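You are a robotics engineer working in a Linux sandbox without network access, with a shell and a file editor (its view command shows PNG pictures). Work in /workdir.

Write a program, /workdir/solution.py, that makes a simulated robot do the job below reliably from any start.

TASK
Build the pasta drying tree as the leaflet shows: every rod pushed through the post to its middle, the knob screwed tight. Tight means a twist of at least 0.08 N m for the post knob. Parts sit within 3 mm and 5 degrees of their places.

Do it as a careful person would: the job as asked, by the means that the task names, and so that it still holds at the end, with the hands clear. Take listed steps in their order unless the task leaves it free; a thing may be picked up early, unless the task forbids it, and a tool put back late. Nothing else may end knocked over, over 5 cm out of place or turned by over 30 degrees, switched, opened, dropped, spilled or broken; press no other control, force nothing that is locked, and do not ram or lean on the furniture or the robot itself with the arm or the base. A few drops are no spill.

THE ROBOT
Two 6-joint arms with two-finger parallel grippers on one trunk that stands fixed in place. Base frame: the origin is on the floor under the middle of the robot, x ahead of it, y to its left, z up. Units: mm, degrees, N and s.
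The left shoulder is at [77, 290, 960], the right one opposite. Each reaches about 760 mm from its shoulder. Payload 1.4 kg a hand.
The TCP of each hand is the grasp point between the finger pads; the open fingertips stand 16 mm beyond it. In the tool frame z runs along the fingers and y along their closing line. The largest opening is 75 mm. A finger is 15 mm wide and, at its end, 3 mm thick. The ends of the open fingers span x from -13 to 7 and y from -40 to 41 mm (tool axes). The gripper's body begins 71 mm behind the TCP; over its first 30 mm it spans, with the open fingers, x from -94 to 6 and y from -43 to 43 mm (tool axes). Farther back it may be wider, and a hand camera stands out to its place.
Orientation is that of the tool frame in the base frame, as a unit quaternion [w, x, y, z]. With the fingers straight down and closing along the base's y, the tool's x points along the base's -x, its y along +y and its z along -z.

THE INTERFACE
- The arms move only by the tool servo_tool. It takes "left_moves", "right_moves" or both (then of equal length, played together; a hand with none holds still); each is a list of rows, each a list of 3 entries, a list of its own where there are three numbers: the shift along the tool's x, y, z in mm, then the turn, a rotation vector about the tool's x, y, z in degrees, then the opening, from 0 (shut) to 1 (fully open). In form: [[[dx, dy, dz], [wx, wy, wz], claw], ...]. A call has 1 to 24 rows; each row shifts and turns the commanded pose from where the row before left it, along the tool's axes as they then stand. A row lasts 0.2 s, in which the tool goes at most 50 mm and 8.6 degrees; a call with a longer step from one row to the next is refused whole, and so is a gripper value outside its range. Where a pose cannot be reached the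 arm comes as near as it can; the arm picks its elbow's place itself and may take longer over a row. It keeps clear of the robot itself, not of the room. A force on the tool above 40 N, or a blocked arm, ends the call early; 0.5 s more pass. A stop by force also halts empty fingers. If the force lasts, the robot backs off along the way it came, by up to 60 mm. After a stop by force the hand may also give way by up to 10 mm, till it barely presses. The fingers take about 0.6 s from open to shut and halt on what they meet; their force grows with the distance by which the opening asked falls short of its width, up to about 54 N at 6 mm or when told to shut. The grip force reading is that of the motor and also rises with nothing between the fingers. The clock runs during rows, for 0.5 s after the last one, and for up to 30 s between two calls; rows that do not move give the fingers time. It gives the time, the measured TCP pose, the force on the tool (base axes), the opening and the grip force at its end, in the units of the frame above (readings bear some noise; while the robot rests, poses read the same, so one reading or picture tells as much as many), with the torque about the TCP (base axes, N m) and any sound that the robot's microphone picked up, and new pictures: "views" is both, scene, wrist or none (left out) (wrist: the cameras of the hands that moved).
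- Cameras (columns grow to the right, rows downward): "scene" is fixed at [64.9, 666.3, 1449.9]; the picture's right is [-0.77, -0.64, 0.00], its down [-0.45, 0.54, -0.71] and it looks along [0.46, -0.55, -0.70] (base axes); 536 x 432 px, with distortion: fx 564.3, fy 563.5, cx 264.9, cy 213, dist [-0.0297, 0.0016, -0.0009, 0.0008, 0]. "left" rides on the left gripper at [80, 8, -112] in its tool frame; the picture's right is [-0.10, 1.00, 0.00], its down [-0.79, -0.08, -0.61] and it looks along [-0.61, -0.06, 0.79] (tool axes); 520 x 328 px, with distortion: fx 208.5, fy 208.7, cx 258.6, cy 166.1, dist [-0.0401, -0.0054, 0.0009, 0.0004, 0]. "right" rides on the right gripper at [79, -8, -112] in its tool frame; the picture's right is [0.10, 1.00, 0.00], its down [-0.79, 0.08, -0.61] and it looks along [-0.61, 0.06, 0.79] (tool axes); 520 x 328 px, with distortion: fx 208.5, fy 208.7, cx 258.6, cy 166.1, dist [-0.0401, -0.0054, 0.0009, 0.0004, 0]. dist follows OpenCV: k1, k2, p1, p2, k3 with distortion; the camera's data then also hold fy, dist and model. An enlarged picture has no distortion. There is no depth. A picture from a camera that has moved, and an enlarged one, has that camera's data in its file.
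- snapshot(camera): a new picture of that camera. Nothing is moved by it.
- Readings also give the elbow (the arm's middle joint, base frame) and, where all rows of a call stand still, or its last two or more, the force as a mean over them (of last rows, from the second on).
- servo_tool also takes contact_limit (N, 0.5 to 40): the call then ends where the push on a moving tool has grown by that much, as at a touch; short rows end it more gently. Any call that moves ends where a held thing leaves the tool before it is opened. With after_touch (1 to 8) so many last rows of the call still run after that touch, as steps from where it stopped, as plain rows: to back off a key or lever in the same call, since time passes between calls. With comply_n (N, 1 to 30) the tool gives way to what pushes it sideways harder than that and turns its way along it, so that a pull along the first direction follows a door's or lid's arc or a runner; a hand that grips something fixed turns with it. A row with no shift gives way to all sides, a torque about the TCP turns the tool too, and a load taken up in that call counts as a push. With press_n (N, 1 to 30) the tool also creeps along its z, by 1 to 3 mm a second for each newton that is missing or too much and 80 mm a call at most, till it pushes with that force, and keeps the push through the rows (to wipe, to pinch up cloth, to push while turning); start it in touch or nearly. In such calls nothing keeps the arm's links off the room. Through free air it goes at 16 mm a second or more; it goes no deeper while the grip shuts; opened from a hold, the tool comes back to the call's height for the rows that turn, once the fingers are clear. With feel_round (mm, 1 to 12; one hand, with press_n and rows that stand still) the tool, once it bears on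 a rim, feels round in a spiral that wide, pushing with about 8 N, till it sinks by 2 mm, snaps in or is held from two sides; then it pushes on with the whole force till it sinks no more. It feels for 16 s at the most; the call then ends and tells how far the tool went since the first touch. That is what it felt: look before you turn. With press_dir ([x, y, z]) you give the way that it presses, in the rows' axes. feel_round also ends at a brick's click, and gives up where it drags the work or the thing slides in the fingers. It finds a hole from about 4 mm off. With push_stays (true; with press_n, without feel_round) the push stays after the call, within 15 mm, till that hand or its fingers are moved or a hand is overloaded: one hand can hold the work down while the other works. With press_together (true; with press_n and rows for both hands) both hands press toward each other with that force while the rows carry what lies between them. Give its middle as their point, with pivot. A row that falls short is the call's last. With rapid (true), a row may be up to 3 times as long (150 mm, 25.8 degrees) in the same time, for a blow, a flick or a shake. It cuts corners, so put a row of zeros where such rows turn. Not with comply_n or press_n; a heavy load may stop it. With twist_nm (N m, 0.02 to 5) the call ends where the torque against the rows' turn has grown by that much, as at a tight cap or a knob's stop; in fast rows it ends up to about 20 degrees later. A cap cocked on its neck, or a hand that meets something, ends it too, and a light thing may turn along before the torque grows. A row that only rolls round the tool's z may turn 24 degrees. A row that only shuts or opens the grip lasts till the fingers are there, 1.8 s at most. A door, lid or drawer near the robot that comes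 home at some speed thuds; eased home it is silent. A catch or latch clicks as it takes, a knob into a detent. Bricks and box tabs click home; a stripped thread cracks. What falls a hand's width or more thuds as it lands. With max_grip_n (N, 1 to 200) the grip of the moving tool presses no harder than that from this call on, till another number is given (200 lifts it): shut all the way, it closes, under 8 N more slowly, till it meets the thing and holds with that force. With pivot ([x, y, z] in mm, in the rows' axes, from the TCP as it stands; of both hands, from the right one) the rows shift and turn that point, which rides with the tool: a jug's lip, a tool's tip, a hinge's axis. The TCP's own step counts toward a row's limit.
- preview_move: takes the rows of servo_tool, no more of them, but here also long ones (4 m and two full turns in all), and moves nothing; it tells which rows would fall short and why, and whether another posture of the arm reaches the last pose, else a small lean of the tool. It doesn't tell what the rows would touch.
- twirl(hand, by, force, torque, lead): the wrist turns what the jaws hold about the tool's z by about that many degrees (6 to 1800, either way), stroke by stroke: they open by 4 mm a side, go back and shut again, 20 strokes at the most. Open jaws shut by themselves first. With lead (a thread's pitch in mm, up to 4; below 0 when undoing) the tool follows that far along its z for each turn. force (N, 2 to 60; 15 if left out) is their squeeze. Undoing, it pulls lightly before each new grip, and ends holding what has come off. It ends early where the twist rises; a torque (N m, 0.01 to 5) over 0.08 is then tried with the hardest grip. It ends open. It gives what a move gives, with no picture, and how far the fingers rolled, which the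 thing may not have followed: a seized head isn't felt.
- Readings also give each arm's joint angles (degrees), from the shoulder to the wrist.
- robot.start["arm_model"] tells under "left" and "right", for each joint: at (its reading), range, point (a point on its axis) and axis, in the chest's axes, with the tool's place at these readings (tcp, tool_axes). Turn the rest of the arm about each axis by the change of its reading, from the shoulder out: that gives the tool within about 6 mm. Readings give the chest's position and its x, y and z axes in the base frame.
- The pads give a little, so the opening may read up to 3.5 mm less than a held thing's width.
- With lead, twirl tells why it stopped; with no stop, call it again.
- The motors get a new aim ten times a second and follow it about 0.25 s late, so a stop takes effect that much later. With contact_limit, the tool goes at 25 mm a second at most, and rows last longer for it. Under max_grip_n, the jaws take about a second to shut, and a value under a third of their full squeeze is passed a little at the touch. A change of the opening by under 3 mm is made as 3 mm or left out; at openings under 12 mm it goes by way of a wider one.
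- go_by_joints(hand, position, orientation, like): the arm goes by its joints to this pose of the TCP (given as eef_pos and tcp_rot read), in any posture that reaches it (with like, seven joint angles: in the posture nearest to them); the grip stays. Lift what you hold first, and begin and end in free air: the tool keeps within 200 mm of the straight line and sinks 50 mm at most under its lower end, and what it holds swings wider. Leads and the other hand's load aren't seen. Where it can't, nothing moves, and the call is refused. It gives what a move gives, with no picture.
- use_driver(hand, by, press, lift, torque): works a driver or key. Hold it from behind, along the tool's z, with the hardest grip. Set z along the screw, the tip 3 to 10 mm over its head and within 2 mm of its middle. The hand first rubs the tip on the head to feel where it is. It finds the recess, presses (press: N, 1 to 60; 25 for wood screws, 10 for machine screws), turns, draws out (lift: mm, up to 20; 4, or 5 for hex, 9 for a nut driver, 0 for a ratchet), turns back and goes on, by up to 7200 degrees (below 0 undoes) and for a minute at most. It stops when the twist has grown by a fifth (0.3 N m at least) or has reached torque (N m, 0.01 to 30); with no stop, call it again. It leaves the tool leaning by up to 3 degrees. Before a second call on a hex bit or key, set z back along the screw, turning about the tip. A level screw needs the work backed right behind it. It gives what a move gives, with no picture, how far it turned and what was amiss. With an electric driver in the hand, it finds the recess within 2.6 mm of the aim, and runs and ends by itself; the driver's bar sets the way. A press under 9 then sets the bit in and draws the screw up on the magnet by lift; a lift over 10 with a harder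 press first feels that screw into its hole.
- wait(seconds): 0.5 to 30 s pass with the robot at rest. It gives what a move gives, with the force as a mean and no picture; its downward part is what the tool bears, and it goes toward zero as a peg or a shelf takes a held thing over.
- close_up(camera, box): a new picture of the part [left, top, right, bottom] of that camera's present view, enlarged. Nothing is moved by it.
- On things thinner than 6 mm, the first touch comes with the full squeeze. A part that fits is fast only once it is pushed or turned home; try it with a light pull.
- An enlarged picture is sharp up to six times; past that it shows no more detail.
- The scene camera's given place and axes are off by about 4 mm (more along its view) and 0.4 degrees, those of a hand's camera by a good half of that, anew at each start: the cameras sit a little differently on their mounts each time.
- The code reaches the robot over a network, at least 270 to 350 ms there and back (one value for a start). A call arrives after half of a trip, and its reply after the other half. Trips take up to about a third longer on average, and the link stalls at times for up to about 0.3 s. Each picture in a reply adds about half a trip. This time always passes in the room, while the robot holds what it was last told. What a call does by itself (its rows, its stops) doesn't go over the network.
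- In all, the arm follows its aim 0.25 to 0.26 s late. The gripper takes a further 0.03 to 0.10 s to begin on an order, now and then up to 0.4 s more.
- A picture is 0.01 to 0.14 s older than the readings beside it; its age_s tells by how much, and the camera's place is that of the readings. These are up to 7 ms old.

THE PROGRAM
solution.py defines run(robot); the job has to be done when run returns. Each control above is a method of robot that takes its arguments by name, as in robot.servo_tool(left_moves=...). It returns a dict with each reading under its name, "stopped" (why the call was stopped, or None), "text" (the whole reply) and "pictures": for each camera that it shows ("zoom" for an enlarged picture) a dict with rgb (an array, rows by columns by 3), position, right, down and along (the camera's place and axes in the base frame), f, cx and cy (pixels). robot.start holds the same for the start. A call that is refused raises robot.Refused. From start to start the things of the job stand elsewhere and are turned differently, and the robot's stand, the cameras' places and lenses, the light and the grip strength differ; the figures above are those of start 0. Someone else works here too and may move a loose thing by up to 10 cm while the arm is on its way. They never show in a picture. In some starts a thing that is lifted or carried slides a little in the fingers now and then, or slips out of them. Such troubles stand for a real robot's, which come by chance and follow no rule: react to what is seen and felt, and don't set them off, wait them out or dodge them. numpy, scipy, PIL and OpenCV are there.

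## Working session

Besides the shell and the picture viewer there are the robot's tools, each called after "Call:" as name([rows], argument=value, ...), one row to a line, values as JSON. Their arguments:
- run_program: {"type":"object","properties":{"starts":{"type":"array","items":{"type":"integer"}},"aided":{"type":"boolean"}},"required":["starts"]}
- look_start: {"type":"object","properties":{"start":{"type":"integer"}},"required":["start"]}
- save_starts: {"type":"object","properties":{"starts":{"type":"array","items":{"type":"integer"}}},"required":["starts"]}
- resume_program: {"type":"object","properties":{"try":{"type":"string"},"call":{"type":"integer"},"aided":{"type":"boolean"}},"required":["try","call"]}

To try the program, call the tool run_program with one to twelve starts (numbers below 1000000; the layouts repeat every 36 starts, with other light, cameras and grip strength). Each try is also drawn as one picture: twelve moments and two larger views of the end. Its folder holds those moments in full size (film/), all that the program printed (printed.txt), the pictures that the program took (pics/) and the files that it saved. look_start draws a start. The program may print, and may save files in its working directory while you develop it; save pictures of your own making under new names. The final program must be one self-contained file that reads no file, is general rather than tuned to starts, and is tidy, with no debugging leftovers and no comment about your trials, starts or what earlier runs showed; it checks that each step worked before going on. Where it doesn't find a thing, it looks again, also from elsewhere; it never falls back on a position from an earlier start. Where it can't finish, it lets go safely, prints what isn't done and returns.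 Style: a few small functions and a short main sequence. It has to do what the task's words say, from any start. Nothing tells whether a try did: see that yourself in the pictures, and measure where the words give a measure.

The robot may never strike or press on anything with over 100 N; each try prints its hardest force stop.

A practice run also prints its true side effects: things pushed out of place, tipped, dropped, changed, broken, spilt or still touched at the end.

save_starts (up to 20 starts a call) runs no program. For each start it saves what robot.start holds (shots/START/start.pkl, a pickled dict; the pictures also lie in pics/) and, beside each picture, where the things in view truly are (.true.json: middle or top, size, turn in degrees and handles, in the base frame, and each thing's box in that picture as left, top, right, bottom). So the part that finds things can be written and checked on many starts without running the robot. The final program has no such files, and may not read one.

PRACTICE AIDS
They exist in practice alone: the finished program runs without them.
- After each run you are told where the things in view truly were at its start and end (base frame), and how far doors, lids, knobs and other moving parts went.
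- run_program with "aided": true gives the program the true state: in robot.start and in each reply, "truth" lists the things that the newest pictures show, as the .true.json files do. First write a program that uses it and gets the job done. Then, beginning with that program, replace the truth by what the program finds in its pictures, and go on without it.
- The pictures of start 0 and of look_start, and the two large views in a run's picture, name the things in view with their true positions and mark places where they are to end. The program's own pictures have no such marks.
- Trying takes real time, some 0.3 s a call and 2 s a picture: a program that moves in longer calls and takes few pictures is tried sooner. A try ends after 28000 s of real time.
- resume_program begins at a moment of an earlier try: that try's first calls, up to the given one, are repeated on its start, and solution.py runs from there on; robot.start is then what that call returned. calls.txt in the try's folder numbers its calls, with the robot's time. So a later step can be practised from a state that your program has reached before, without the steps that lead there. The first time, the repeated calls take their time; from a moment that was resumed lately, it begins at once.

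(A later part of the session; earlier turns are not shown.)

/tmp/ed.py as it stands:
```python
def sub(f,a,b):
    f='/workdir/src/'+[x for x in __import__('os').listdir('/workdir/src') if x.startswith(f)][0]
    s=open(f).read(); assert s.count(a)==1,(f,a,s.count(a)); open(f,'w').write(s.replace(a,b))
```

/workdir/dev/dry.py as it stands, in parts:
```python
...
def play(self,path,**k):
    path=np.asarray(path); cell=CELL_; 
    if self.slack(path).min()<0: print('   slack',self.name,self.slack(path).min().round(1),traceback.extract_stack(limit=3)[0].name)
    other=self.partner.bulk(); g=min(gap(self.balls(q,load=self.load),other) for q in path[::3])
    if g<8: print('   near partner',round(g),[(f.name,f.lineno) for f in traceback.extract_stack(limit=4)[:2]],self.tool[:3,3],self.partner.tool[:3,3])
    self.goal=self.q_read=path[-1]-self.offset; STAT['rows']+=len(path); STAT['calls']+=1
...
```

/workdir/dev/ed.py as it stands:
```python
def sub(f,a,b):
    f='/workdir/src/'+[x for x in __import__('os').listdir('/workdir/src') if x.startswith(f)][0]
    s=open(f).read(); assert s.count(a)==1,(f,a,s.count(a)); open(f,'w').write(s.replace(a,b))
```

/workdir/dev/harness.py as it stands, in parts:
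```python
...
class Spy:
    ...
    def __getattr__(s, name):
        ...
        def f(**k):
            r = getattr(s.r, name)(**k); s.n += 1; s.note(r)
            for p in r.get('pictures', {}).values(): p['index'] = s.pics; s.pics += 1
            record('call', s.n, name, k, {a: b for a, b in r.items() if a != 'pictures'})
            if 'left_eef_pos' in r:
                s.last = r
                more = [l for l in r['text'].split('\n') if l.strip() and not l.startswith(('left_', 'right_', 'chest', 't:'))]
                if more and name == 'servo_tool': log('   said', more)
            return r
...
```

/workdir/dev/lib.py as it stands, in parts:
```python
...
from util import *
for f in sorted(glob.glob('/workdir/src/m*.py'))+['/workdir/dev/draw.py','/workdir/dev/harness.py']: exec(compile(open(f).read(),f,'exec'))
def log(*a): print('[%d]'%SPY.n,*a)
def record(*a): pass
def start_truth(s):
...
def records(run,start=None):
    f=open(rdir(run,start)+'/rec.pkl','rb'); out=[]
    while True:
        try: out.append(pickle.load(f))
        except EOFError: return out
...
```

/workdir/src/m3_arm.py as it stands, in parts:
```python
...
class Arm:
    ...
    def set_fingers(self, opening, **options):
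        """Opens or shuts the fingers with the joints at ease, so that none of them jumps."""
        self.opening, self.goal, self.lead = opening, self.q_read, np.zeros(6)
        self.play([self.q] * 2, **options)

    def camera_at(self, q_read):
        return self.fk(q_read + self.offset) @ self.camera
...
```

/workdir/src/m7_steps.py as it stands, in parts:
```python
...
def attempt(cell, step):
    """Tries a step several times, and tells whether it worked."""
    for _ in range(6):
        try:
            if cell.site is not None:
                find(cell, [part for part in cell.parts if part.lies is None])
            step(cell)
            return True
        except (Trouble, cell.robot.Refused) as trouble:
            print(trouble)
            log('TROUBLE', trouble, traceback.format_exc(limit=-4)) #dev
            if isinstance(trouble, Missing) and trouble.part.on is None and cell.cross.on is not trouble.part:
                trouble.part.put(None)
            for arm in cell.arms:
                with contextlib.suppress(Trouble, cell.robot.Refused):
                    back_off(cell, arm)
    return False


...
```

Call:
run_program(starts=[0,3,15,16], aided=true)

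```text
start 0: the program ran to its end; ended at 718 s after 363 calls; force stops 0; side effects: none; picture: runs/030_start0/film.png
truly, at the start (base frame, mm): lower foot middle [411.0, 28.0, 764.0], turned 4.0 degrees; cross foot middle [450.0, 241.0, 764.0], turned 10.0 degrees; drilled post middle [622.0, 46.0, 774.0], turned -138.0 degrees; drying rod middle [488.0, 398.0, 765.0], turned -1.0 degrees; drying rod middle [487.0, 358.0, 765.0], turned -1.0 degrees; drying rod middle [487.0, 318.0, 765.0], turned -1.0 degrees; drying rod middle [482.0, -152.0, 765.0], turned -1.0 degrees; drying rod middle [481.0, -192.0, 765.0], turned -1.0 degrees; drying rod middle [481.0, -232.0, 765.0], turned -1.0 degrees; drying rod middle [480.0, -272.0, 765.0], turned -1.0 degrees; drying rod middle [480.0, -312.0, 765.0], turned -1.0 degrees; post knob middle [397.0, -80.0, 771.0], turned 164.0 degrees; dowel board middle [484.0, 43.0, 757.0], turned -91.0 degrees
truly, at the end (base frame, mm): lower foot middle [406.0, 13.0, 764.0], turned -31.0 degrees; cross foot middle [406.0, 13.0, 764.0], turned -121.0 degrees; drilled post middle [406.0, 14.0, 916.0], turned -31.0 degrees; drying rod middle [488.0, 398.0, 765.0], turned -1.0 degrees; drying rod middle [487.0, 358.0, 765.0], turned -1.0 degrees; drying rod middle [487.0, 318.0, 765.0], turned -1.0 degrees; drying rod middle [482.0, -152.0, 765.0], turned -1.0 degrees; drying rod middle [481.0, -192.0, 765.0], turned -1.0 degrees; drying rod middle [481.0, -232.0, 765.0], turned -1.0 degrees; drying rod middle [480.0, -272.0, 765.0], turned -1.0 degrees; drying rod middle [480.0, -312.0, 765.0], turned -1.0 degrees; post knob middle [521.0, 148.0, 771.0], turned -95.0 degrees
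the knob is not in the hand
the knob is not in the hand
the knob is not in the hand
the cross foot does not go in
the post does not go in
the post does not go in

start 3: the program ran to its end; ended at 166 s after 73 calls; force stops 0; side effects: none; picture: runs/030_start3/film.png
truly, at the start (base frame, mm): lower foot middle [467.0, 57.0, 764.0], turned 47.0 degrees; cross foot middle [491.0, 278.0, 764.0], turned 0.0 degrees; drilled post middle [659.0, 78.0, 774.0], turned -137.0 degrees; drying rod middle [522.0, 428.0, 765.0], turned 0.0 degrees; drying rod middle [522.0, 388.0, 765.0], turned 0.0 degrees; drying rod middle [521.0, 348.0, 765.0], turned 0.0 degrees; drying rod middle [521.0, -122.0, 765.0], turned 0.0 degrees; drying rod middle [521.0, -162.0, 765.0], turned 0.0 degrees; drying rod middle [521.0, -202.0, 765.0], turned 0.0 degrees; drying rod middle [521.0, -242.0, 765.0], turned 0.0 degrees; drying rod middle [520.0, -282.0, 765.0], turned 0.0 degrees; post knob middle [550.0, -81.0, 771.0], turned 53.0 degrees; dowel board middle [521.0, 73.0, 757.0], turned -90.0 degrees
truly, at the end (base frame, mm): lower foot middle [521.0, 28.0, 764.0], turned 48.0 degrees; cross foot middle [491.0, 278.0, 764.0], turned 0.0 degrees; drilled post middle [659.0, 78.0, 774.0], turned -137.0 degrees; drying rod middle [522.0, 428.0, 765.0], turned 0.0 degrees; drying rod middle [522.0, 388.0, 765.0], turned 0.0 degrees; drying rod middle [521.0, 348.0, 765.0], turned 0.0 degrees; drying rod middle [521.0, -122.0, 765.0], turned 0.0 degrees; drying rod middle [521.0, -162.0, 765.0], turned 0.0 degrees; drying rod middle [521.0, -202.0, 765.0], turned 0.0 degrees; drying rod middle [521.0, -242.0, 765.0], turned 0.0 degrees; drying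 rod middle [520.0, -282.0, 765.0], turned 0.0 degrees; post knob middle [550.0, -81.0, 771.0], turned 53.0 degrees; dowel board middle [521.0, 73.0, 757.0], turned -90.0 degrees
the lower foot is not where it was
out of the left arm's reach
out of the left arm's reach
out of the left arm's reach
out of the left arm's reach
out of the left arm's reach
FAILED lay the lower foot

start 15: the program ran to its end; ended at 180 s after 78 calls; force stops 0; side effects: none; picture: runs/030_start15/film.png
truly, at the start (base frame, mm): lower foot middle [481.0, -51.0, 764.0], turned 113.0 degrees; cross foot middle [551.0, 428.0, 760.0], turned -179.0 degrees; drilled post middle [667.0, 22.0, 774.0], turned -136.0 degrees; drying rod middle [523.0, 369.0, 765.0], turned 1.0 degrees; drying rod middle [524.0, 329.0, 765.0], turned 1.0 degrees; drying rod middle [524.0, 289.0, 765.0], turned 1.0 degrees; drying rod middle [532.0, -181.0, 765.0], turned 1.0 degrees; drying rod middle [533.0, -221.0, 765.0], turned 1.0 degrees; drying rod middle [534.0, -261.0, 765.0], turned 1.0 degrees; drying rod middle [534.0, -301.0, 765.0], turned 1.0 degrees; drying rod middle [535.0, -341.0, 765.0], turned 1.0 degrees; post knob middle [363.0, -79.0, 771.0], turned -138.0 degrees; dowel board middle [529.0, 14.0, 757.0], turned -89.0 degrees
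truly, at the end (base frame, mm): lower foot middle [481.0, -51.0, 764.0], turned 113.0 degrees; cross foot middle [551.0, 428.0, 760.0], turned -179.0 degrees; drilled post middle [667.0, 22.0, 774.0], turned -136.0 degrees; drying rod middle [523.0, 369.0, 765.0], turned 1.0 degrees; drying rod middle [524.0, 329.0, 765.0], turned 1.0 degrees; drying rod middle [524.0, 289.0, 765.0], turned 1.0 degrees; drying rod middle [532.0, -181.0, 765.0], turned 1.0 degrees; drying rod middle [533.0, -221.0, 765.0], turned 1.0 degrees; drying rod middle [534.0, -261.0, 765.0], turned 1.0 degrees; drying rod middle [534.0, -301.0, 765.0], turned 1.0 degrees; drying rod middle [535.0, -341.0, 765.0], turned 1.0 degrees; post knob middle [363.0, -79.0, 771.0], turned -138.0 degrees; dowel board middle [529.0, 14.0, 757.0], turned -89.0 degrees
it found no way there; nothing moved
out of the left arm's reach
the knob is not in the hand
out of the left arm's reach
out of the left arm's reach
out of the left arm's reach
FAILED lay the lower foot

start 16: the program ran to its end; ended at 354 s after 179 calls; force stops 0; side effects: none; picture: runs/030_start16/film.png
truly, at the start (base frame, mm): lower foot middle [361.0, -51.0, 764.0], turned -95.0 degrees; cross foot middle [293.0, 124.0, 764.0], turned 1.0 degrees; drilled post middle [464.0, -73.0, 774.0], turned -136.0 degrees; drying rod middle [320.0, 274.0, 765.0], turned 1.0 degrees; drying rod middle [321.0, 234.0, 765.0], turned 1.0 degrees; drying rod middle [322.0, 194.0, 765.0], turned 1.0 degrees; drying rod middle [330.0, -276.0, 765.0], turned 1.0 degrees; drying rod middle [331.0, -316.0, 765.0], turned 1.0 degrees; drying rod middle [331.0, -356.0, 765.0], turned 1.0 degrees; drying rod middle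 [332.0, -396.0, 765.0], turned 1.0 degrees; drying rod middle [333.0, -436.0, 765.0], turned 1.0 degrees; post knob middle [179.0, -132.0, 771.0], turned 119.0 degrees; dowel board middle [326.0, -81.0, 757.0], turned -89.0 degrees; drying tree leaflet middle [658.0, 85.0, 873.0], turned -82.0 degrees
truly, at the end (base frame, mm): lower foot middle [316.0, -1.0, 764.0], turned -60.0 degrees; cross foot middle [316.0, -1.0, 764.0], turned 30.0 degrees; drilled post middle [316.0, -1.0, 916.0], turned -61.0 degrees; drying rod middle [320.0, 274.0, 765.0], turned 1.0 degrees; drying rod middle [321.0, 234.0, 765.0], turned 1.0 degrees; drying rod middle [322.0, 194.0, 765.0], turned 1.0 degrees; drying rod middle [330.0, -276.0, 765.0], turned 1.0 degrees; drying rod middle [331.0, -316.0, 765.0], turned 1.0 degrees; drying rod middle [331.0, -356.0, 765.0], turned 1.0 degrees; drying rod middle [332.0, -396.0, 765.0], turned 1.0 degrees; drying rod middle [333.0, -436.0, 765.0], turned 1.0 degrees; post knob middle [179.0, -132.0, 771.0], turned 119.0 degrees; dowel board middle [326.0, -81.0, 757.0], turned -89.0 degrees; drying tree leaflet middle [658.0, 85.0, 873.0], turned -82.0 degrees
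```

```bash
cd /workdir; cut -c1-230 runs/030_start0/log.txt | head -150
```

```text
[0] === checkpoint 0 call 0 t 0.0 real 0 cpu 0
[0] === STEP 0 find the parts
[1]    said ["right joints allow a turn about the tool's z of: [100.0, -90.0]"]
[3]    said ["left joints allow a turn about the tool's z of: [130.0, -120.0]"]
[6]    said ["left joints allow a turn about the tool's z of: [20.0, -220.0]"]
[7]    said ["left joints allow a turn about the tool's z of: [0.0, -240.0]"]
[10]    said ["left joints allow a turn about the tool's z of: [10.0, -230.0]"]
[13]    said ["left joints allow a turn about the tool's z of: [100.0, -140.0]"]
[14]    said ["left joints allow a turn about the tool's z of: [110.0, -140.0]"]
[17]    said ["left joints allow a turn about the tool's z of: [140.0, -100.0]"]
[20]    said ["left joints allow a turn about the tool's z of: [190.0, -50.0]"]
[23]    said ["left joints allow a turn about the tool's z of: [140.0, -100.0]"]
[26]    said ["left joints allow a turn about the tool's z of: [80.0, -160.0]"]
[29]    said ["left joints allow a turn about the tool's z of: [80.0, -110.0]"]
[31]    said ["right joints allow a turn about the tool's z of: [120.0, -130.0]"]
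[34]    said ["right joints allow a turn about the tool's z of: [210.0, -30.0]"]
[35]    said ["right joints allow a turn about the tool's z of: [240.0, 0.0]"]
[38]    said ["right joints allow a turn about the tool's z of: [230.0, -10.0]"]
[41]    said ["right joints allow a turn about the tool's z of: [140.0, -100.0]"]
[42]    said ["right joints allow a turn about the tool's z of: [140.0, -110.0]"]
[45]    said ["right joints allow a turn about the tool's z of: [100.0, -140.0]"]
[48]    said ["right joints allow a turn about the tool's z of: [50.0, -190.0]"]
[51]    said ["right joints allow a turn about the tool's z of: [100.0, -140.0]"]
[54]    said ["right joints allow a turn about the tool's z of: [160.0, -80.0]"]
[57]    said ["right joints allow a turn about the tool's z of: [100.0, -90.0]"]
[58] sightings [('l', 0.79), ('l', 0.85), ('l', 0.7), ('l', 0.53), ('l', 0.71), ('l', 0.81), ('l', 0.82), ('l', 0.78), ('r', 0.62), ('r', 0.73), ('r', 0.68), ('r', 0.62), ('r', 0.69), ('r', 0.8), ('r', 0.58)]
[58] sightings [('l', 0.79), ('l', 0.82), ('l', 0.71), ('l', 0.53), ('l', 0.72), ('l', 0.81), ('l', 0.82), ('l', 0.77), ('r', 0.75), ('r', 0.72), ('r', 0.67), ('r', 0.62), ('r', 0.7), ('r', 0.8), ('r', 0.75), ('r', 0.71)]
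[58] sightings [('l', 0.79), ('l', 0.81), ('l', 0.7), ('l', 0.53), ('l', 0.72), ('l', 0.81), ('l', 0.82), ('l', 0.78), ('r', 0.75), ('r', 0.73), ('r', 0.67), ('r', 0.62), ('r', 0.69), ('r', 0.8), ('r', 0.74), ('r', 0.7)]
[58] search knob [400.3 -80.8 752.6  -0.9  -0.9   0.4] 544 0.74 true [397 -80 771] y164 t0 err [-397.   80. -771.]
[58] search cross foot [451.1 241.4 761.9  -1.2  -0.4  10.8] 1004 0.65 true [450 241 764] y10 t0 err [-450. -241. -764.]
[58] search lower foot [413.6  26.9 764.4  -0.    0.2   3.9] 1274 0.61 true [411  28 764] y4 t0 err [-411.  -28. -764.]
[58] === checkpoint 1 call 58 t 120.7 real 92 cpu 27
[58] === STEP 1 choose the site
[58] site [415.8  12.8 764.    0.    0.  -32. ] 14.309893399743995
[58] === checkpoint 2 call 58 t 120.7 real 99 cpu 33
[58] === STEP 2 lay the lower foot
[59]    said ["left joints allow a turn about the tool's z of: [180.0, -60.0]"]
[61]   obs left [ 1.2  1.9 -1.2 -0.1  0.  -0. ] knob [ 1.6 -1.9 -0.1  0.1  0.  -0.1] 52/52 [36]
[61]       knob true [397 -80 771] y164 t0 err [ 5. -2.  0.]
[62]    said ["left joints allow a turn about the tool's z of: [180.0, -60.0]"]
[63]   obs left [ 0.2 -0.2  0.2  0.  -0.  -0. ] knob [1.1 2.  0.3 0.1 0.1 0.2] 52/53 [36]
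[63]       knob true [397 -80 771] y164 t0 err [ 6. -0.  1.]
[64]    said ["left joints allow a turn about the tool's z of: [170.0, -60.0]"]
[65]    said ["left joints allow a turn about the tool's z of: [170.0, -60.0]"]
[65] TROUBLE the knob is not in the hand Traceback (most recent call last):
  File "solution.py", line 1430, in lay_lower_foot
    set_aside(cell, cell.knob, round_the_tree(cell))
    ~~~~~~~~~^^^^^^^^^^^^^^^^^^^^^^^^^^^^^^^^^^^^^^^
  File "solution.py", line 1290, in set_aside
    pick(cell, part, best_of(plans))
    ~~~~^^^^^^^^^^^^^^^^^^^^^^^^^^^^
  File "solution.py", line 1234, in pick
    check_grip(arm)
    ~~~~~~~~~~^^^^^
  File "solution.py", line 1213, in check_grip
    raise Trouble(f"the {arm.holds.name} is not in the hand")
<run_path>.Trouble: the knob is not in the hand

[66]    said ["left joints allow a turn about the tool's z of: [170.0, -60.0]"]
[67]    said ["left joints allow a turn about the tool's z of: [110.0, -140.0]"]
[70]    said ["left joints allow a turn about the tool's z of: [80.0, -110.0]"]
[72]    said ["right joints allow a turn about the tool's z of: [140.0, -110.0]"]
[75]    said ["right joints allow a turn about the tool's z of: [90.0, -80.0]"]
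[76] search knob [403.  -79.4 748.5   3.   -1.3  -0.3] 107 0.96 true [399 -80 771] y172 t0 err [-399.   80. -771.]
[77]    said ["left joints allow a turn about the tool's z of: [60.0, -180.0]"]
[79]   obs left [ 3.6 -0.2  0.1  0.1  0.3 -0. ] knob [-0.7 -3.2  0.2 -0.1 -0.  -0.1] 46/53 [30]
[79]       knob true [399 -80 771] y172 t0 err [ 3. -4. -3.]
[80]    said ["left joints allow a turn about the tool's z of: [60.0, -180.0]"]
[81]   obs left [ 0.1  0.   0.2 -0.   0.   0. ] knob [ 0.   0.2  0.3 -0.2  0.1 -0. ] 43/53 [29]
[81]       knob true [399 -80 771] y172 t0 err [ 3. -3. -3.]
[82]    said ["left joints allow a turn about the tool's z of: [60.0, -170.0]"]
[83]    said ["left joints allow a turn about the tool's z of: [60.0, -170.0]"]
[84]    said ["left joints allow a turn about the tool's z of: [60.0, -170.0]"]
[85]    said ["left joints allow a turn about the tool's z of: [60.0, -170.0]"]
[86]    said ["left joints allow a turn about the tool's z of: [60.0, -180.0]"]
[86] TROUBLE the knob is not in the hand Traceback (most recent call last):
  File "solution.py", line 1430, in lay_lower_foot
    set_aside(cell, cell.knob, round_the_tree(cell))
    ~~~~~~~~~^^^^^^^^^^^^^^^^^^^^^^^^^^^^^^^^^^^^^^^
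  File "solution.py", line 1290, in set_aside
    pick(cell, part, best_of(plans))
    ~~~~^^^^^^^^^^^^^^^^^^^^^^^^^^^^
  File "solution.py", line 1234, in pick
    check_grip(arm)
    ~~~~~~~~~~^^^^^
  File "solution.py", line 1213, in check_grip
    raise Trouble(f"the {arm.holds.name} is not in the hand")
<run_path>.Trouble: the knob is not in the hand

[87]    said ["left joints allow a turn about the tool's z of: [60.0, -180.0]"]
[88]    said ["left joints allow a turn about the tool's z of: [60.0, -180.0]"]
[89]    said ["left joints allow a turn about the tool's z of: [110.0, -140.0]"]
[92]    said ["left joints allow a turn about the tool's z of: [80.0, -110.0]"]
[94]    said ["right joints allow a turn about the tool's z of: [140.0, -110.0]"]
[97]    said ["right joints allow a turn about the tool's z of: [90.0, -80.0]"]
[98] search knob [403.9 -80.4 748.9   3.7  -1.8  -0.3] 106 0.95 true [400 -81 771] y172 t0 err [-400.   81. -771.]
[99]    said ["left joints allow a turn about the tool's z of: [60.0, -180.0]"]
[101]   obs left [ 2.9 -0.1 -0.4 -0.   0.2  0. ] knob [-0.6 -2.8  0.1 -0.1  0.1  0. ] 45/52 [29]
[101]       knob true [400 -81 771] y172 t0 err [ 3. -3. -3.]
[102]    said ["left joints allow a turn about the tool's z of: [60.0, -180.0]"]
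[103]   obs left [ 0.2 -0.   0.4 -0.   0.   0. ] knob [ 0.  -0.3  0.5 -0.1  0.1  0.2] 42/53 [26]
[103]       knob true [400 -81 771] y172 t0 err [ 3. -4. -3.]
[104]    said ["left joints allow a turn about the tool's z of: [60.0, -170.0]"]
[105]    said ["left joints allow a turn about the tool's z of: [60.0, -170.0]"]
[105] TROUBLE the knob is not in the hand Traceback (most recent call last):
  File "solution.py", line 1430, in lay_lower_foot
    set_aside(cell, cell.knob, round_the_tree(cell))
    ~~~~~~~~~^^^^^^^^^^^^^^^^^^^^^^^^^^^^^^^^^^^^^^^
  File "solution.py", line 1290, in set_aside
    pick(cell, part, best_of(plans))
    ~~~~^^^^^^^^^^^^^^^^^^^^^^^^^^^^
  File "solution.py", line 1234, in pick
    check_grip(arm)
    ~~~~~~~~~~^^^^^
  File "solution.py", line 1213, in check_grip
    raise Trouble(f"the {arm.holds.name} is not in the hand")
<run_path>.Trouble: the knob is not in the hand

[106]    said ["left joints allow a turn about the tool's z of: [60.0, -170.0]"]
[107]    said ["left joints allow a turn about the tool's z of: [60.0, -180.0]"]
[108]    said ["left joints allow a turn about the tool's z of: [110.0, -140.0]"]
[111]    said ["left joints allow a turn about the tool's z of: [80.0, -110.0]"]
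[113]    said ["right joints allow a turn about the tool's z of: [140.0, -110.0]"]
[116]    said ["right joints allow a turn about the tool's z of: [90.0, -80.0]"]
[117] search knob [403.8 -79.7 748.7   3.1  -1.5  -0.4] 106 0.95 true [400 -81 771] y172 t0 err [-400.   81. -771.]
[118]    said ["left joints allow a turn about the tool's z of: [60.0, -180.0]"]
[120]   obs left [ 3.4 -0.3 -0.2  0.   0.3 -0. ] knob [-0.6 -3.2  0.1 -0.1  0.  -0.1] 45/53 [29]
[120]       knob true [400 -81 771] y172 t0 err [ 3. -3. -3.]
[121]    said ["left joints allow a turn about the tool's z of: [60.0, -180.0]"]
[122]   obs left [ 0.1  0.   0.2 -0.   0.   0. ] knob [-0.4  0.2  0.2 -0.1  0.1  0.1] 43/49 [28]
[122]       knob true [400 -81 771] y172 t0 err [ 2. -3. -3.]
[123]    said ["left joints allow a turn about the tool's z of: [60.0, -170.0]"]
[124]    said ["left joints allow a turn about the tool's z of: [60.0, -180.0]"]
[125]    said ["left joints allow a turn about the tool's z of: [60.0, -180.0]"]
[126]   obs left [-0.  0. -0.  0.  0. -0.] knob [ 0.6  0.5 -0.1 -1.1 -0.5  0.2] 34/42 [19]
[126]       knob true [399 -79 819] y172 t1 err [ 3. -2. -4.]
[127]    said ["left joints allow a turn about the tool's z of: [130.0, -110.0]"]
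[129]   obs left [-0.  0.  0. -0.  0.  0.] knob [ 0.7  0.2 -2.1 -0.1  0.3  0. ] 38/45 [20]
[129]       knob true [519 149 820] y-96 t3 err [ 5.  1. -3.]
[130]    said ["left joints allow a turn about the tool's z of: [130.0, -110.0]"]
[131]    said ["left joints allow a turn about the tool's z of: [130.0, -110.0]"]
[132]    said ["left joints allow a turn about the tool's z of: [130.0, -110.0]"]
[133]   obs left [-0.6  0.4 -1.4 -0.  -0.  -0. ] knob [-0.1 -2.1 -0.7  0.1 -0.1  0.1] 51/51 [35]
[133]       knob true [521 149 771] y-95 t0 err [ 3. -1. -1.]
[133] fetch lower foot left 29.8 [  45.     0.     9.  -173.9    0.    46.6]
[134]    said ["left joints allow a turn about the tool's z of: [180.0, -60.0]"]
[136]   obs left [ 0.6  1.3  0.8 -0.1  0.1  0. ] lower [ 0.2 -1.3  0.1 -0.1 -0.   0.1] 107/116 [70]
[136]       lower foot true [411  28 764] y4 t0 err [ 3. -2.  0.]
[137]    said ["left joints allow a turn about the tool's z of: [180.0, -60.0]"]
[138]   obs left [-0.1 -0.2 -0.3  0.  -0.   0. ] lower [ 0.8  1.7 -0.4  0.  -0.   0.2] 100/112 [67]
```

```bash
cd /workdir; python3 - <<'E'
s=open('dev/harness.py').read()
s=s.replace("if l.strip() and not l.startswith(('left_', 'right_', 'chest', 't:'))]","if l.strip() and not l.startswith(('left_', 'right_', 'chest', 't:')) and 'joints allow' not in l]")
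s=s.replace("def record(*a)","def where(): return ' '.join('%s:%d' % (f.name, f.lineno) for f in traceback.extract_tb(__import__('sys').exc_info()[2])[1:])\ndef record(*a)",1)
open('dev/harness.py','w').write(s)
exec(open('dev/ed.py').read())
sub('m7',"traceback.format_exc(limit=-4)","where()")
sub('m3',"""        self.play([self.q] * 2, **options)
""","""        self.play([self.q] * 2, **options)
        log('  fingers', self.name, opening, self.width) #dev
""")
E
cat > dev/lg.sh <<'E'
#!/bin/bash
# lg.sh RUN START [from-call [to-call]]
f=$(ls -d /workdir/runs/$(printf %03d $1)_*start$2)/log.txt
grep -v -e 'joints allow' -e '^  ' -e '^$' -e '^<run' -e sightings $f | awk -v a=${3:-0} -v b=${4:-99999} '{n=substr($1,2)+0; if (n>=a && n<=b) print}' | sed -e 's/  */ /g' -e 's/\[ /[/g' -e 's/ \]/]/g' -e 's/-0\. /0 /g' -e 's/\. / /g' -e 's/\.\]/]/g' -e 's/-0\]/0]/g' | cut -c1-260
E
chmod +x dev/lg.sh; dev/lg.sh 30 0 138; python3 - <<'E'
exec(open('/workdir/dev/lib.py').read())
R=records(30,0)
for r in R:
    if r[0]=='call' and r[2]=='servo_tool' and 'max_grip_n' in r[3]: print(r[1],r[3]['max_grip_n'],r[4]['left_width'],r[4]['left_grip_force'],r[4]['t'])
E
```

```text
[138] obs left [-0.1 -0.2 -0.3 0 0 0] lower [0.8 1.7 -0.4 0 0 0.2] 100/112 [67]
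[138] lower foot true [411 28 764] y4 t0 err [4 -1 0]
[142] obs left [0 0 0 0 0 0] lower [0.6 -0.4 -0.3 0.2 -0.3 0.1] 67/98 [37]
[142] lower foot true [410 30 813] y4 t0 err [2 -2 0]
[145] obs left [0 0 0 0 0 0] lower [0 0 -0.1 -0.2 0 0] 75/104 [43]
[145] lower foot true [410 15 807] y-32 t1 err [4 -1 2]
[149] obs left [0.3 0.5 0.6 -0.1 0 0] lower [-1 -1.5 0.3 -0.1 0.1 -0.5] 110/116 [75]
[149] lower foot true [414 14 764] y-33 t0 err [2 -3 0]
[149] === checkpoint 3 call 149 t 328.9 real 178 cpu 40
[149] === STEP 3 mount the cross foot
[149] fetch cross foot left 21.0 [45 0 9 0 150 0]
[152] obs left [-0.1 -1.1 1.4 0.2 -0.1 -0.1] cross [-1 1 0.1 0.2 0.1 0.2] 75/76 [52]
[152] cross foot true [450 241 764] y10 t0 err [0 1 -2]
[154] obs left [-0.1 0 -0.1 0 0 0] cross [-0.1 -0.2 -0.1 0.3 -0.1 -0.1] 75/76 [52]
[154] cross foot true [450 241 764] y10 t0 err [0 1 -2]
[159] obs left [0 0 0 0 0 0] cross [0.3 0.3 0.1 -0.7 0.1 0.1] 58/69 [35]
[159] cross foot true [448 242 813] y11 t0 err [1 1 -2]
[167] obs left [0.5 -1.2 0 0.1 0.3 -0.2] right [-0.5 -0.4 -2.7 0.1 0.5 0.2] lower [-0.1 0.6 -0.2 0.4 -0.2 -0.1] cross [-0.1 -0.1 -0.4 -0.5 -0.1 0.3] 54/62 55/65 153/197 131/183 [178]
[167] lower foot true [414 14 764] y-33 t0 err [2 -2 0] | cross foot true [412 13 809] y-122 t0 err [1 -1 0]
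[167] joint [0.9 2.1 -21.1 0.1 0.2 -0.1] [-2 1.7 -1.4]
[168] by readings [-1.5 -0.3 -2.2 0.2 0 -0.1]
[169] by readings [-1.1 0.6 -0.7 0.1 -0.1 -0.2]
[170] by readings [-0.2 -0.1 -1.9 0.1 0.1 -0.1]
[173] obs left [0.1 0 0.5 0 0 0] right [0 0 0 0 0 0] lower [-0.1 -0.3 -0.4 -0.2 0.1 0] cross [0.2 0.1 0.1 0.3 0 -0.3] 76/81 56/67 107/151 140/192 [186]
[173] lower foot true [414 14 764] y-33 t0 err [2 -3 0] | cross foot true [414 13 790] y-123 t1 err [2 -1 -1]
[173] joint [-0.4 0.1 -1.8 -0.3 -0.1 -0.2] [-0.9 0.9 -0.6]
[178] obs left [-0.2 0.4 -0.4 0 0.1 -0.1] right [0 0 0 0 0 0] lower [0.1 -0.2 0.4 0.2 -0.1 0.3] cross [0.2 -0.1 0 0.1 0 0] 88/95 55/67 89/139 119/183 [177]
[178] lower foot true [413 13 764] y-32 t0 err [3 -2 0] | cross foot true [410 15 776] y-123 t1 err [2 -1 0]
[178] joint [-0.1 4.8 12.5 -1.2 0 0.2] [-2.4 2 0.1]
[182] obs left [-0.1 -0.1 -0.5 0 0 0] right [0 0 0 0 0 0] lower [-0.1 -0.1 0 0.1 0 0.3] cross [0 0 0.1 0 0 0] 84/96 54/65 90/147 117/185 [173]
[182] lower foot true [413 13 764] y-32 t0 err [3 -2 0] | cross foot true [410 15 775] y-122 t1 err [2 -2 0]
[182] joint [0.2 4.4 12.6 -1.2 0.1 -0.2] [-2.4 1.6 3.2]
[186] obs left [-0.1 0 0.1 0 0 0] right [0 0 0 0 0 0] lower [0.1 0 0 -0.1 0.1 0] cross [0 0 0 0.1 0 -0.1] 88/98 57/67 88/144 120/186 [176]
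[186] lower foot true [413 13 764] y-32 t0 err [3 -2 0] | cross foot true [411 15 776] y-122 t1 err [1 -2 0]
[186] joint [0.2 4.1 12.5 -0.9 0 -0.3] [-1.9 2.4 4.8]
[190] obs left [-1.1 -0.6 0.7 0.1 0 0] right [0 0 0 0 0 0] lower [-0.2 0.5 -0.1 0.1 0.1 0.2] cross [0 0 0 0 0 0] 88/98 57/67 88/148 120/184 [177]
[190] lower foot true [413 13 764] y-32 t0 err [3 -1 0] | cross foot true [411 15 776] y-122 t1 err [1 -2 0]
[190] joint [0.2 3.9 12.4 -0.7 0.1 -0.5] [-2 1.3 4.4]
[190] TROUBLE the cross foot does not go in Traceback (most recent call last):
[191] fetch cross foot left 20.2 [44.2 0.5 7.8 -0.1 150.5 -0.6]
[200] obs left [0.6 -2.1 0.6 0.6 0.4 0.1] right [0.8 1.2 2.3 0.4 -0.2 -0.7] lower [-0.4 -0.3 0.2 0 0 -0.5] cross [0 0.2 -0.7 -1.7 -0.1 0.8] 60/70 55/64 76/99 89/108 [138]
[200] lower foot true [413 13 764] y-32 t0 err [2 -2 0] | cross foot true [412 15 808] y-122 t1 err [2 -2 1]
[200] joint [-1 2.1 -20.6 1.5 -0.3 -0.3] [2.3 -2.3 -1.7]
[201] by readings [0 0.3 -2.3 -0.3 0.1 0.1]
[204] obs left [-0.5 0.6 -0.4 0 0 -0.1] right [0 0 0 0 0 0] lower [-0.1 -0.1 0.1 0.2 0.1 0] cross [0.1 0.1 -0.2 -0.3 -0.1 0.1] 65/74 53/65 61/76 97/121 [140]
[204] lower foot true [413 13 764] y-32 t0 err [2 -2 0] | cross foot true [414 12 790] y-122 t2 err [1 -1 1]
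[204] joint [-0.1 -0.4 -2.8 0.2 0.3 -0.1] [1.1 -0.1 -0.1]
[209] obs left [-0.3 0.8 0.3 0 -0.1 -0.1] right [0 0 0 0 0 0] lower [-2.6 1.4 -0.1 -0.1 0 1] cross [0.2 0.1 -0.1 0.5 -0.1 -0.3] 83/91 49/61 38/54 100/115 [151]
[209] lower foot true [411 15 764] y-31 t0 err [1 -2 0] | cross foot true [411 15 772] y-122 t3 err [2 -2 1]
[209] joint [-0.8 0.3 15.6 -1.4 -0.3 0.7] [-1.3 1 -0.4]
[213] obs left [0.2 -0.1 -0.4 0 0 -0.1] right [0 0 0 0 0 0] lower [-2.4 -0.2 -0.1 0 0 0.6] cross [-0.2 -0.1 0.2 0.4 -0.1 -0.1] 79/99 48/65 48/65 91/105 [135]
[213] lower foot true [409 14 764] y-31 t0 err [1 -2 0] | cross foot true [408 14 765] y-121 t2 err [2 -1 1]
[213] joint [-0.5 0.4 22.6 -0.9 0.5 0.4] [-2.2 1.5 0.3]
[217] obs left [-0.1 0.2 -0.4 -0.1 0 -0.1] right [0 0 0 0 0 0] lower [1.4 -2.1 0.3 0.1 -0.1 0.5] cross [0.2 0.1 -0.3 -0.1 -0.1 -0.1] 73/97 49/64 54/68 87/110 [139]
[217] lower foot true [410 12 764] y-30 t0 err [1 -2 0] | cross foot true [410 12 764] y-120 t1 err [2 -1 1]
[217] joint [-0.6 -0.2 23.2 0.5 0.8 0] [-0.8 1.5 0.9]
[222] obs left [-2.6 -0.4 1.3 -0.1 -0.1 -0.1] right [0 0 0 0 0 0] lower [0.5 -0.9 1 -0.2 0.4 0.1] cross [-0.5 -0.6 -1.7 -0.8 -0.6 -0.3] 93/103 68/75 52/73 82/92 [190]
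[222] lower foot true [410 12 764] y-30 t0 err [2 -3 1] | cross foot true [409 12 764] y-120 t0 err [2 -2 1]
[222] seated [0.5 0.8 24.3 1.2 0.1 0.2]
[222] === checkpoint 4 call 222 t 453.6 real 270 cpu 51
[222] === STEP 4 stand the post
[222] fetch post left 14.8 [6.8 3.9 69.4 120.7 32.3 -101.3]
[228] obs left [-2.7 0 -0.8 0.1 -0.2 0] post [0.2 2.7 0 0.1 -0.1 0.4] 133/147 [89]
[228] post true [622 46 774] y-138 t90 err [3 2 0]
[230] obs left [0 0.1 -0.1 0 0 0] post [0 -0.3 -0.2 -0.1 -0.1 -0.1] 101/105 [69]
[230] post true [622 46 774] y-138 t90 err [3 1 0]
[234] obs left [0 0 0 0 0 0] post [-1.2 0.6 -0.1 0.8 2.2 0.5] 76/87 [49]
[234] post true [621 47 814] y151 t92 err [2 -1 2]
[243] obs left [0.7 0 0 0.1 -0.1 0.5] right [-1 -0.2 -2.5 -0.3 0.5 -0.1] cross [0.2 0.9 -0.2 0.2 0.5 0.6] post [0.1 0.1 -0.1 0.8 0.1 0.2] 0/0 73/87 184/215 95/143 [156]
[243] cross foot true [409 12 764] y-120 t0 err [2 -2 1] | post true [407 11 956] y-34 t1 err [1 -1 1]
[243] joint [2.4 0.2 -18 -0.7 0.1 1.7] [-0.3 0.2 -1.4]
[244] by readings [-0.2 0.9 -2.4 -0.2 -0.2 -0.2]
[245] by readings [-1.2 0 -3.2 0.2 0 -0.1]
[246] by readings [0.8 -0.5 -0.8 0.4 -0.1 0]
[249] obs left [2.1 2.5 0.1 0 0 0.3] right [0 0 0 0 0 0] cross [1.7 -0.5 1.4 -0.9 0.2 0.8] post [-0.1 0.1 0.1 0.1 -0.1 0] 6/31 73/86 151/185 108/156 [138, 132, 129, 137, 115, 54, 133, 132, 134, 135, 133, 126, 48, 131, 133, 139]
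[249] cross foot true [409 12 764] y-120 t0 err [4 -2 2] | post true [409 13 939] y-32 t1 err [1 1 -1]
[249] joint [4 1.7 2.5 -0.8 0.3 0.9] [0.8 0.3 -1.4]
[250] by readings [-0.9 -0.3 -3.4 0.1 0.1 0.1]
[251] by readings [-0.2 -0.1 -2.6 -0.2 0 0]
[254] obs left [0.5 1.4 -0.1 0 0 0.2] right [0 0 0 0 0 0] cross [1.3 -1.2 1.3 -0.6 -0.1 0.5] post [0 0 0.1 0.4 0 0] 2/8 73/87 148/192 104/160 [141, 130, 134, 87, 78, 48, 111, 129, 122, 130, 130, 125, 76, 124, 125, 55]
[254] cross foot true [409 12 764] y-120 t0 err [5 -3 4] | post true [412 11 944] y-31 t1 err [1 2 -2]
[254] joint [2.4 1.6 -0.9 -0.8 0.6 0.9] [0.5 -0.4 0]
[255] by readings [-0.4 0 -2.2 -0.1 -0.1 0]
[258] obs left [-0.3 -0.7 -0.1 0 0.1 0] right [0 0 0 0 0 0] cross [2.5 -2.8 2.9 -1.4 -0.1 1.3] post [0 0.1 0 0.6 -0.1 0.1] 7/14 71/87 130/186 111/166 [128, 121, 127, 122, 57, 134, 59, 126, 124, 125, 123, 126, 81, 128, 126, 123]
[258] cross foot true [409 12 764] y-120 t0 err [7 -6 6] | post true [412 11 946] y-30 t2 err [2 2 -2]
[258] joint [2.7 0.6 0.3 -1.3 0.7 2.1] [0 -0.1 -1.1]
[259] by readings [0.8 1.2 0 -0.2 0 0]
[260] by readings [0 0.6 -2.3 0.1 -0.1 0]
[263] obs left [0.5 0.6 0 0 0.1 0.1] right [0 0 0 0 0 0] cross [0 -1.1 0.6 -0.3 0 0.4] post [0 -0.1 -0.2 -0.3 0.2 0] 3/4 72/87 128/193 107/165 [123, 56, 127, 126, 127, 62, 126, 66, 127, 53, 30, 41, 127, 117, 118, 127]
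[263] cross foot true [409 12 764] y-120 t0 err [7 -7 7] | post true [415 15 948] y-28 t4 err [2 2 -2]
[263] joint [1.4 1.8 -1.3 0 0.3 0.2] [0.2 0.4 -0.9]
[264] by readings [0.1 -1.4 -2.5 0.2 0 0.3]
[265] by readings [-1.5 -0.6 -1.8 0.2 -0.2 -0.2]
[266] by readings [-0.3 -0.7 -2.7 0 0 0]
[269] obs left [0.8 1.6 -0.4 0 0.1 0.2] right [0 0 0 0 0 0] cross [1.2 -1.1 1.6 -0.7 0.2 1.2] post [0 0 0.1 0 -0.2 0] 3/9 70/90 121/196 97/160 [116, 116, 46, 50, 115, 109, 116, 111, 81, 93, 114, 115, 47, 115, 58, 65]
[269] cross foot true [409 12 764] y-120 t0 err [9 -8 9] | post true [415 13 950] y-28 t4 err [1 2 -3]
[269] joint [2.5 1.3 -0.5 -1 0.3 1.3] [0.3 0.2 -0.8]
[270] by readings [-0.7 1 -2.3 -0.2 -0.1 -0.1]
[273] obs left [-0.5 -0.3 0.5 0 0 -0.1] right [0 0 0 0 0 0] cross [-1.4 1.2 -1.5 0.6 -0.5 -1.4] post [0 0.1 -0.3 0.9 0 0.1] 0/0 73/88 133/192 102/164 [117, 120, 119, 119, 58, 51, 119, 84, 51, 119, 120, 118, 71, 119, 119, 119]
[273] cross foot true [409 12 764] y-120 t0 err [7 -7 7] | post true [418 14 952] y-27 t5 err [1 2 -3]
[273] joint [-3 0.3 -4.1 0.7 0 -0.7] [0.7 0.2 -0.4]
[274] by readings [2.2 0.9 -0.9 -0.1 0.3 -0.1]
[275] by readings [-0.8 0.1 -1.9 -0.1 -0.2 0.1]
[278] obs left [0.4 -0.6 0.3 0 0.1 -0.1] right [0 0 0 0 0 0] cross [0.6 0.1 -0.6 0.3 0 -0.3] post [0 0 0.4 -0.1 -0.1 0] 2/2 74/88 136/193 99/166 [127, 131, 126, 99, 126, 126, 127, 64, 126, 126, 59, 66, 127, 106, 71, 61]
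[278] cross foot true [409 12 764] y-120 t0 err [8 -7 7] | post true [414 13 949] y-27 t5 err [2 2 -3]
[278] joint [-1.3 -0.2 -2 0.2 -0.4 -0.3] [0.4 -0.3 0.2]
[283] obs left [0.5 -0.2 -1.4 0 -0.3 0.1] right [0 0 0 0 0 0] cross [0.6 -0.3 0.4 0.2 0.7 0.5] post [0.1 0 -0.4 0.1 0.2 0] 12/28 70/83 119/189 78/134 [120, 123, 45, 114, 121, 123, 84, 59, 53, 67, 123, 117, 102, 61, 58, 111]
[283] cross foot true [409 12 764] y-120 t0 err [8 -7 7] | post true [413 12 938] y-27 t4 err [1 3 -4]
[283] joint [2.6 2.1 10.5 -0.6 -0.7 0] [0.2 -0.8 0.9]
[287] obs left [0.1 0.4 0.1 0 0.1 0] right [0 0 0 0 0 0] cross [0 0 -0.2 -0.2 -0.9 -0.6] post [-0.1 0 0.2 0 -0.1 0] 13/26 71/83 124/188 75/134 [124, 120, 97, 122, 122, 120, 115, 120, 51, 121, 59, 121, 124, 121, 120, 103]
[287] cross foot true [409 12 764] y-120 t0 err [8 -7 7] | post true [417 12 938] y-26 t4 err [1 3 -4]
[287] joint [-2.1 2.8 10.7 0 -0.2 -1.9] [-1.2 -1.4 1.9]
[291] obs left [-0.3 -0.2 0.1 0 0 0] right [0 0 0 0 0 0] cross [-0.8 0.9 -1.1 0.4 0.4 -0.2] post [0 0 0 0 0.1 0] 13/21 69/85 138/186 76/134 [124, 122, 123, 63, 48, 123, 62, 122, 121, 122, 122, 116, 125, 122, 122, 121]
[291] cross foot true [410 12 764] y-120 t0 err [7 -6 6] | post true [415 13 938] y-27 t5 err [1 3 -4]
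[291] joint [-4.1 1.7 9.6 0.2 -1.7 -1.3] [-0.2 -0.4 3]
[295] obs left [0.2 0.1 0.3 0 0 0] right [0 0 0 0 0 0] cross [0.1 -0.2 0.1 -0.1 -0.3 0.1] post [0 0 0.1 -0.3 0 0] 15/23 69/85 127/188 80/139 [122, 60, 117, 63, 122, 85, 122, 52, 111, 114, 121, 122, 123, 52, 120, 102]
[295] cross foot true [410 12 764] y-120 t0 err [7 -7 6] | post true [416 12 938] y-27 t5 err [1 3 -4]
[295] joint [-4 1.7 9.8 0.1 -0.9 -1] [0.5 -0.7 0.6]
[295] TROUBLE the post does not go in Traceback (most recent call last):
[296] fetch post left 14.8 [7.2 4.2 69.1 116.6 35.3 -101.7]
[303] obs left [-2.9 -0.9 -0.2 0.1 0.2 -0.3] right [-3.2 -3.7 -3.9 -0.5 0.6 -0.1] cross [-1.6 2.1 -0.9 1.7 -0.4 -2] post [0 0.1 0.5 0.2 -0.4 0] 0/0 74/88 175/206 110/153 [138]
[303] cross foot true [410 12 764] y-120 t0 err [5 -5 5] | post true [412 15 963] y-29 t3 err [4 1 4]
[303] joint [-3.4 0 -24.3 1.9 -0.7 -1.7] [-1.3 1.7 -1.3]
[304] by readings [1.6 0 -0.5 -0.3 0.5 -0.2]
[305] by readings [0.6 0.3 -2.1 -0.2 -0.1 0]
[308] obs left [0.9 1 0.6 0.4 -0.3 -0.3] right [0 0 0 0 0 0] cross [-0.9 1 -0.9 0.8 0.8 -0.7] post [0.1 -0.1 -0.4 -0.4 0.4 0] 1/1 67/87 154/194 130/156 [140, 140, 139, 86, 107, 122, 86, 138, 114, 112, 83, 95, 138, 81, 141, 142]
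[308] cross foot true [410 12 764] y-120 t0 err [4 -4 4] | post true [408 10 941] y-31 t1 err [4 3 3]
[308] joint [-0.1 0.3 -1.9 0.3 -1.3 -0.7] [-1.5 0.5 -0.3]
[313] obs left [-0.6 -0.1 0 -0.6 -0.2 -0.7] right [0 0 0 0 0 0] cross [0.4 0.1 0.5 -0.2 -0.2 0.3] post [0 0 0.1 -0.1 0 0] 5/10 70/87 134/186 102/154 [130, 100, 107, 124, 108, 72, 79, 57, 133, 138]
[313] cross foot true [410 12 764] y-120 t0 err [5 -3 4] | post true [411 9 938] y-31 t1 err [4 3 3]
[313] joint [-4.3 0 1.2 0.7 -1.5 -0.8] [0.3 -0.8 -1.2]
[317] obs left [-0.1 0.4 0.1 0 0 0] right [0 0 0 0 0 0] cross [0 0.2 0 0.1 -0.1 -0.1] post [0 0 -0.1 0 0 0] 6/10 74/87 130/184 107/151 [147]
[317] cross foot true [410 12 764] y-120 t0 err [5 -3 4] | post true [411 9 938] y-31 t1 err [4 2 3]
[317] joint [-3.7 -0.6 1.1 0.5 -1.2 -0.7] [0.4 -1.4 -0.8]
[321] obs left [0.3 0.1 -0.1 0 0 0] right [0 0 0 0 0 0] cross [-0.3 -0.2 -0.2 0 0 -0.1] post [0 0 -0.1 0.1 0 0] 5/8 73/89 136/184 108/150 [147]
[321] cross foot true [410 12 764] y-120 t0 err [4 -3 4] | post true [411 8 938] y-31 t1 err [3 3 3]
[321] joint [-3.5 -0.3 1.2 0.3 -1.1 -0.6] [0.4 -2.3 -1.2]
[325] obs left [-0.1 0.1 -0.1 0 0 0] right [0 0 0 0 0 0] cross [0.2 0.2 -0.1 0 0.1 0] post [0 0 0.1 0 -0.1 0] 5/9 74/88 142/183 106/146 [150]
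[325] cross foot true [410 12 764] y-120 t0 err [4 -3 4] | post true [411 9 938] y-31 t1 err [3 2 3]
[325] joint [-3.7 -0.3 1.2 0.3 -1.5 -0.7] [0.3 -1.7 0]
[325] TROUBLE the post does not go in Traceback (most recent call last):
[326] fetch post left 17.0 [7.3 4.3 69.2 116.9 35.1 -101.7]
[333] obs left [0.2 0.9 -0.9 0 0.1 0.6] right [-2 -1.2 -3 0.1 0.5 -0.1] cross [-0.5 -0.2 -0.3 0 0.1 0.4] post [0 0 -0.1 0.4 0.1 0.1] 0/0 64/77 168/188 95/112 [140]
[333] cross foot true [410 12 764] y-120 t0 err [4 -3 4] | post true [410 10 962] y-32 t0 err [4 1 2]
[333] joint [2.2 1.3 -22 -0.3 0.6 0.7] [0.8 -2.5 -3.3]
[334] by readings [0.9 0.2 -0.1 -0.1 -0.1 0.1]
[335] by readings [1.2 0.1 0.2 -0.2 0.3 0.5]
[336] by readings [0.7 0.6 -1.7 0 0.3 -0.1]
[337] by readings [0.2 0.3 -2.3 -0.1 0.1 -0.1]
[340] obs left [-1.9 -0.9 2.7 0 0.1 0.1] right [0 0 0 0 0 0] cross [0.6 7.5 -2.4 0.3 1 0.3] post [-0.1 0 0.3 0 -0.2 0] 0/0 63/80 122/165 117/133 [124, 122, 104, 89, 132]
[340] cross foot true [410 12 764] y-120 t0 err [5 4 1] | post true [413 11 943] y-31 t1 err [4 -2 3]
[340] joint [-5.7 -5.5 -6.2 -0.5 -0.9 0.1] [0.5 0 -1.9]
[341] by readings [-0.3 0.1 -1.3 -0.2 0.1 0]
[344] obs left [0.1 0.2 0.5 0.4 -0.2 -0.1] right [0 0 0 0 0 0] cross [-1.2 -4.8 0.8 0.4 -0.7 -0.7] post [0 0.1 -0.3 0.4 0.2 0.1] 9/9 68/82 136/161 120/135 [131, 81, 124, 145]
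[344] cross foot true [410 12 764] y-120 t0 err [3 -1 2] | post true [414 17 938] y-30 t1 err [4 0 3]
[344] joint [0.7 5.1 -0.3 0.6 0.5 0] [0.7 -0.2 -0.3]
[345] by readings [-0.4 -0.1 -2.2 -0.1 -0.1 0.1]
[348] obs left [-0.2 -0.1 -0.2 0 0 0] right [0 0 0 0 0 0] cross [0.1 -0.3 0.1 0 -0.1 -0.1] post [0 0 0.1 -0.3 -0.1 0] 2/2 67/80 134/164 121/134 [142, 114, 87, 111, 136, 123, 139, 79, 139, 143, 80, 126, 128, 126, 69, 135]
[348] cross foot true [410 12 764] y-120 t0 err [3 -1 2] | post true [410 12 940] y-31 t0 err [4 -2 3]
[348] joint [-0.3 0.1 -2.3 -0.1 0 -0.3] [0.6 0.4 -0.8]
[353] obs left [1.1 -1.8 -1.2 0.1 0 -0.1] right [0 0 0 0 0 0] cross [-4.1 1.9 0.4 -0.3 0 -0.5] post [0 0.1 -0.1 0.8 0 0.1] 0/0 57/68 120/153 79/97 [113]
[353] cross foot true [405 14 764] y-121 t0 err [4 -1 3] | post true [408 10 917] y-31 t2 err [4 0 3]
[353] joint [1.6 0.3 21.1 -0.8 2.1 0.7] [1.3 -1.8 -3.6]
[358] obs left [0.2 0.9 0.8 0 0 -0.1] right [0 0 0 0 0 0] cross [1 -1.6 -0.1 -0.1 -0.3 -0.4] post [2.1 1.1 0.5 0.4 0 -0.3] 2/2 92/106 62/74 68/78 [140]
[358] cross foot true [406 13 764] y-121 t0 err [4 -2 3] | post true [406 14 916] y-31 t0 err [5 -2 2]
[358] seated [0.8 1.3 22.6 -0.3 0.5 0.1]
[358] === checkpoint 5 call 358 t 700.5 real 458 cpu 87
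[358] === DONE
65 15 40.8 0.0 163.0
86 15 39.5 0.0 205.0
105 15 43.4 0.0 244.5
124 15 35.6 0.1 284.2
140 200 43.7 53.5 313.9
157 200 43.7 53.8 341.9
232 200 35.1 54.1 478.5
```

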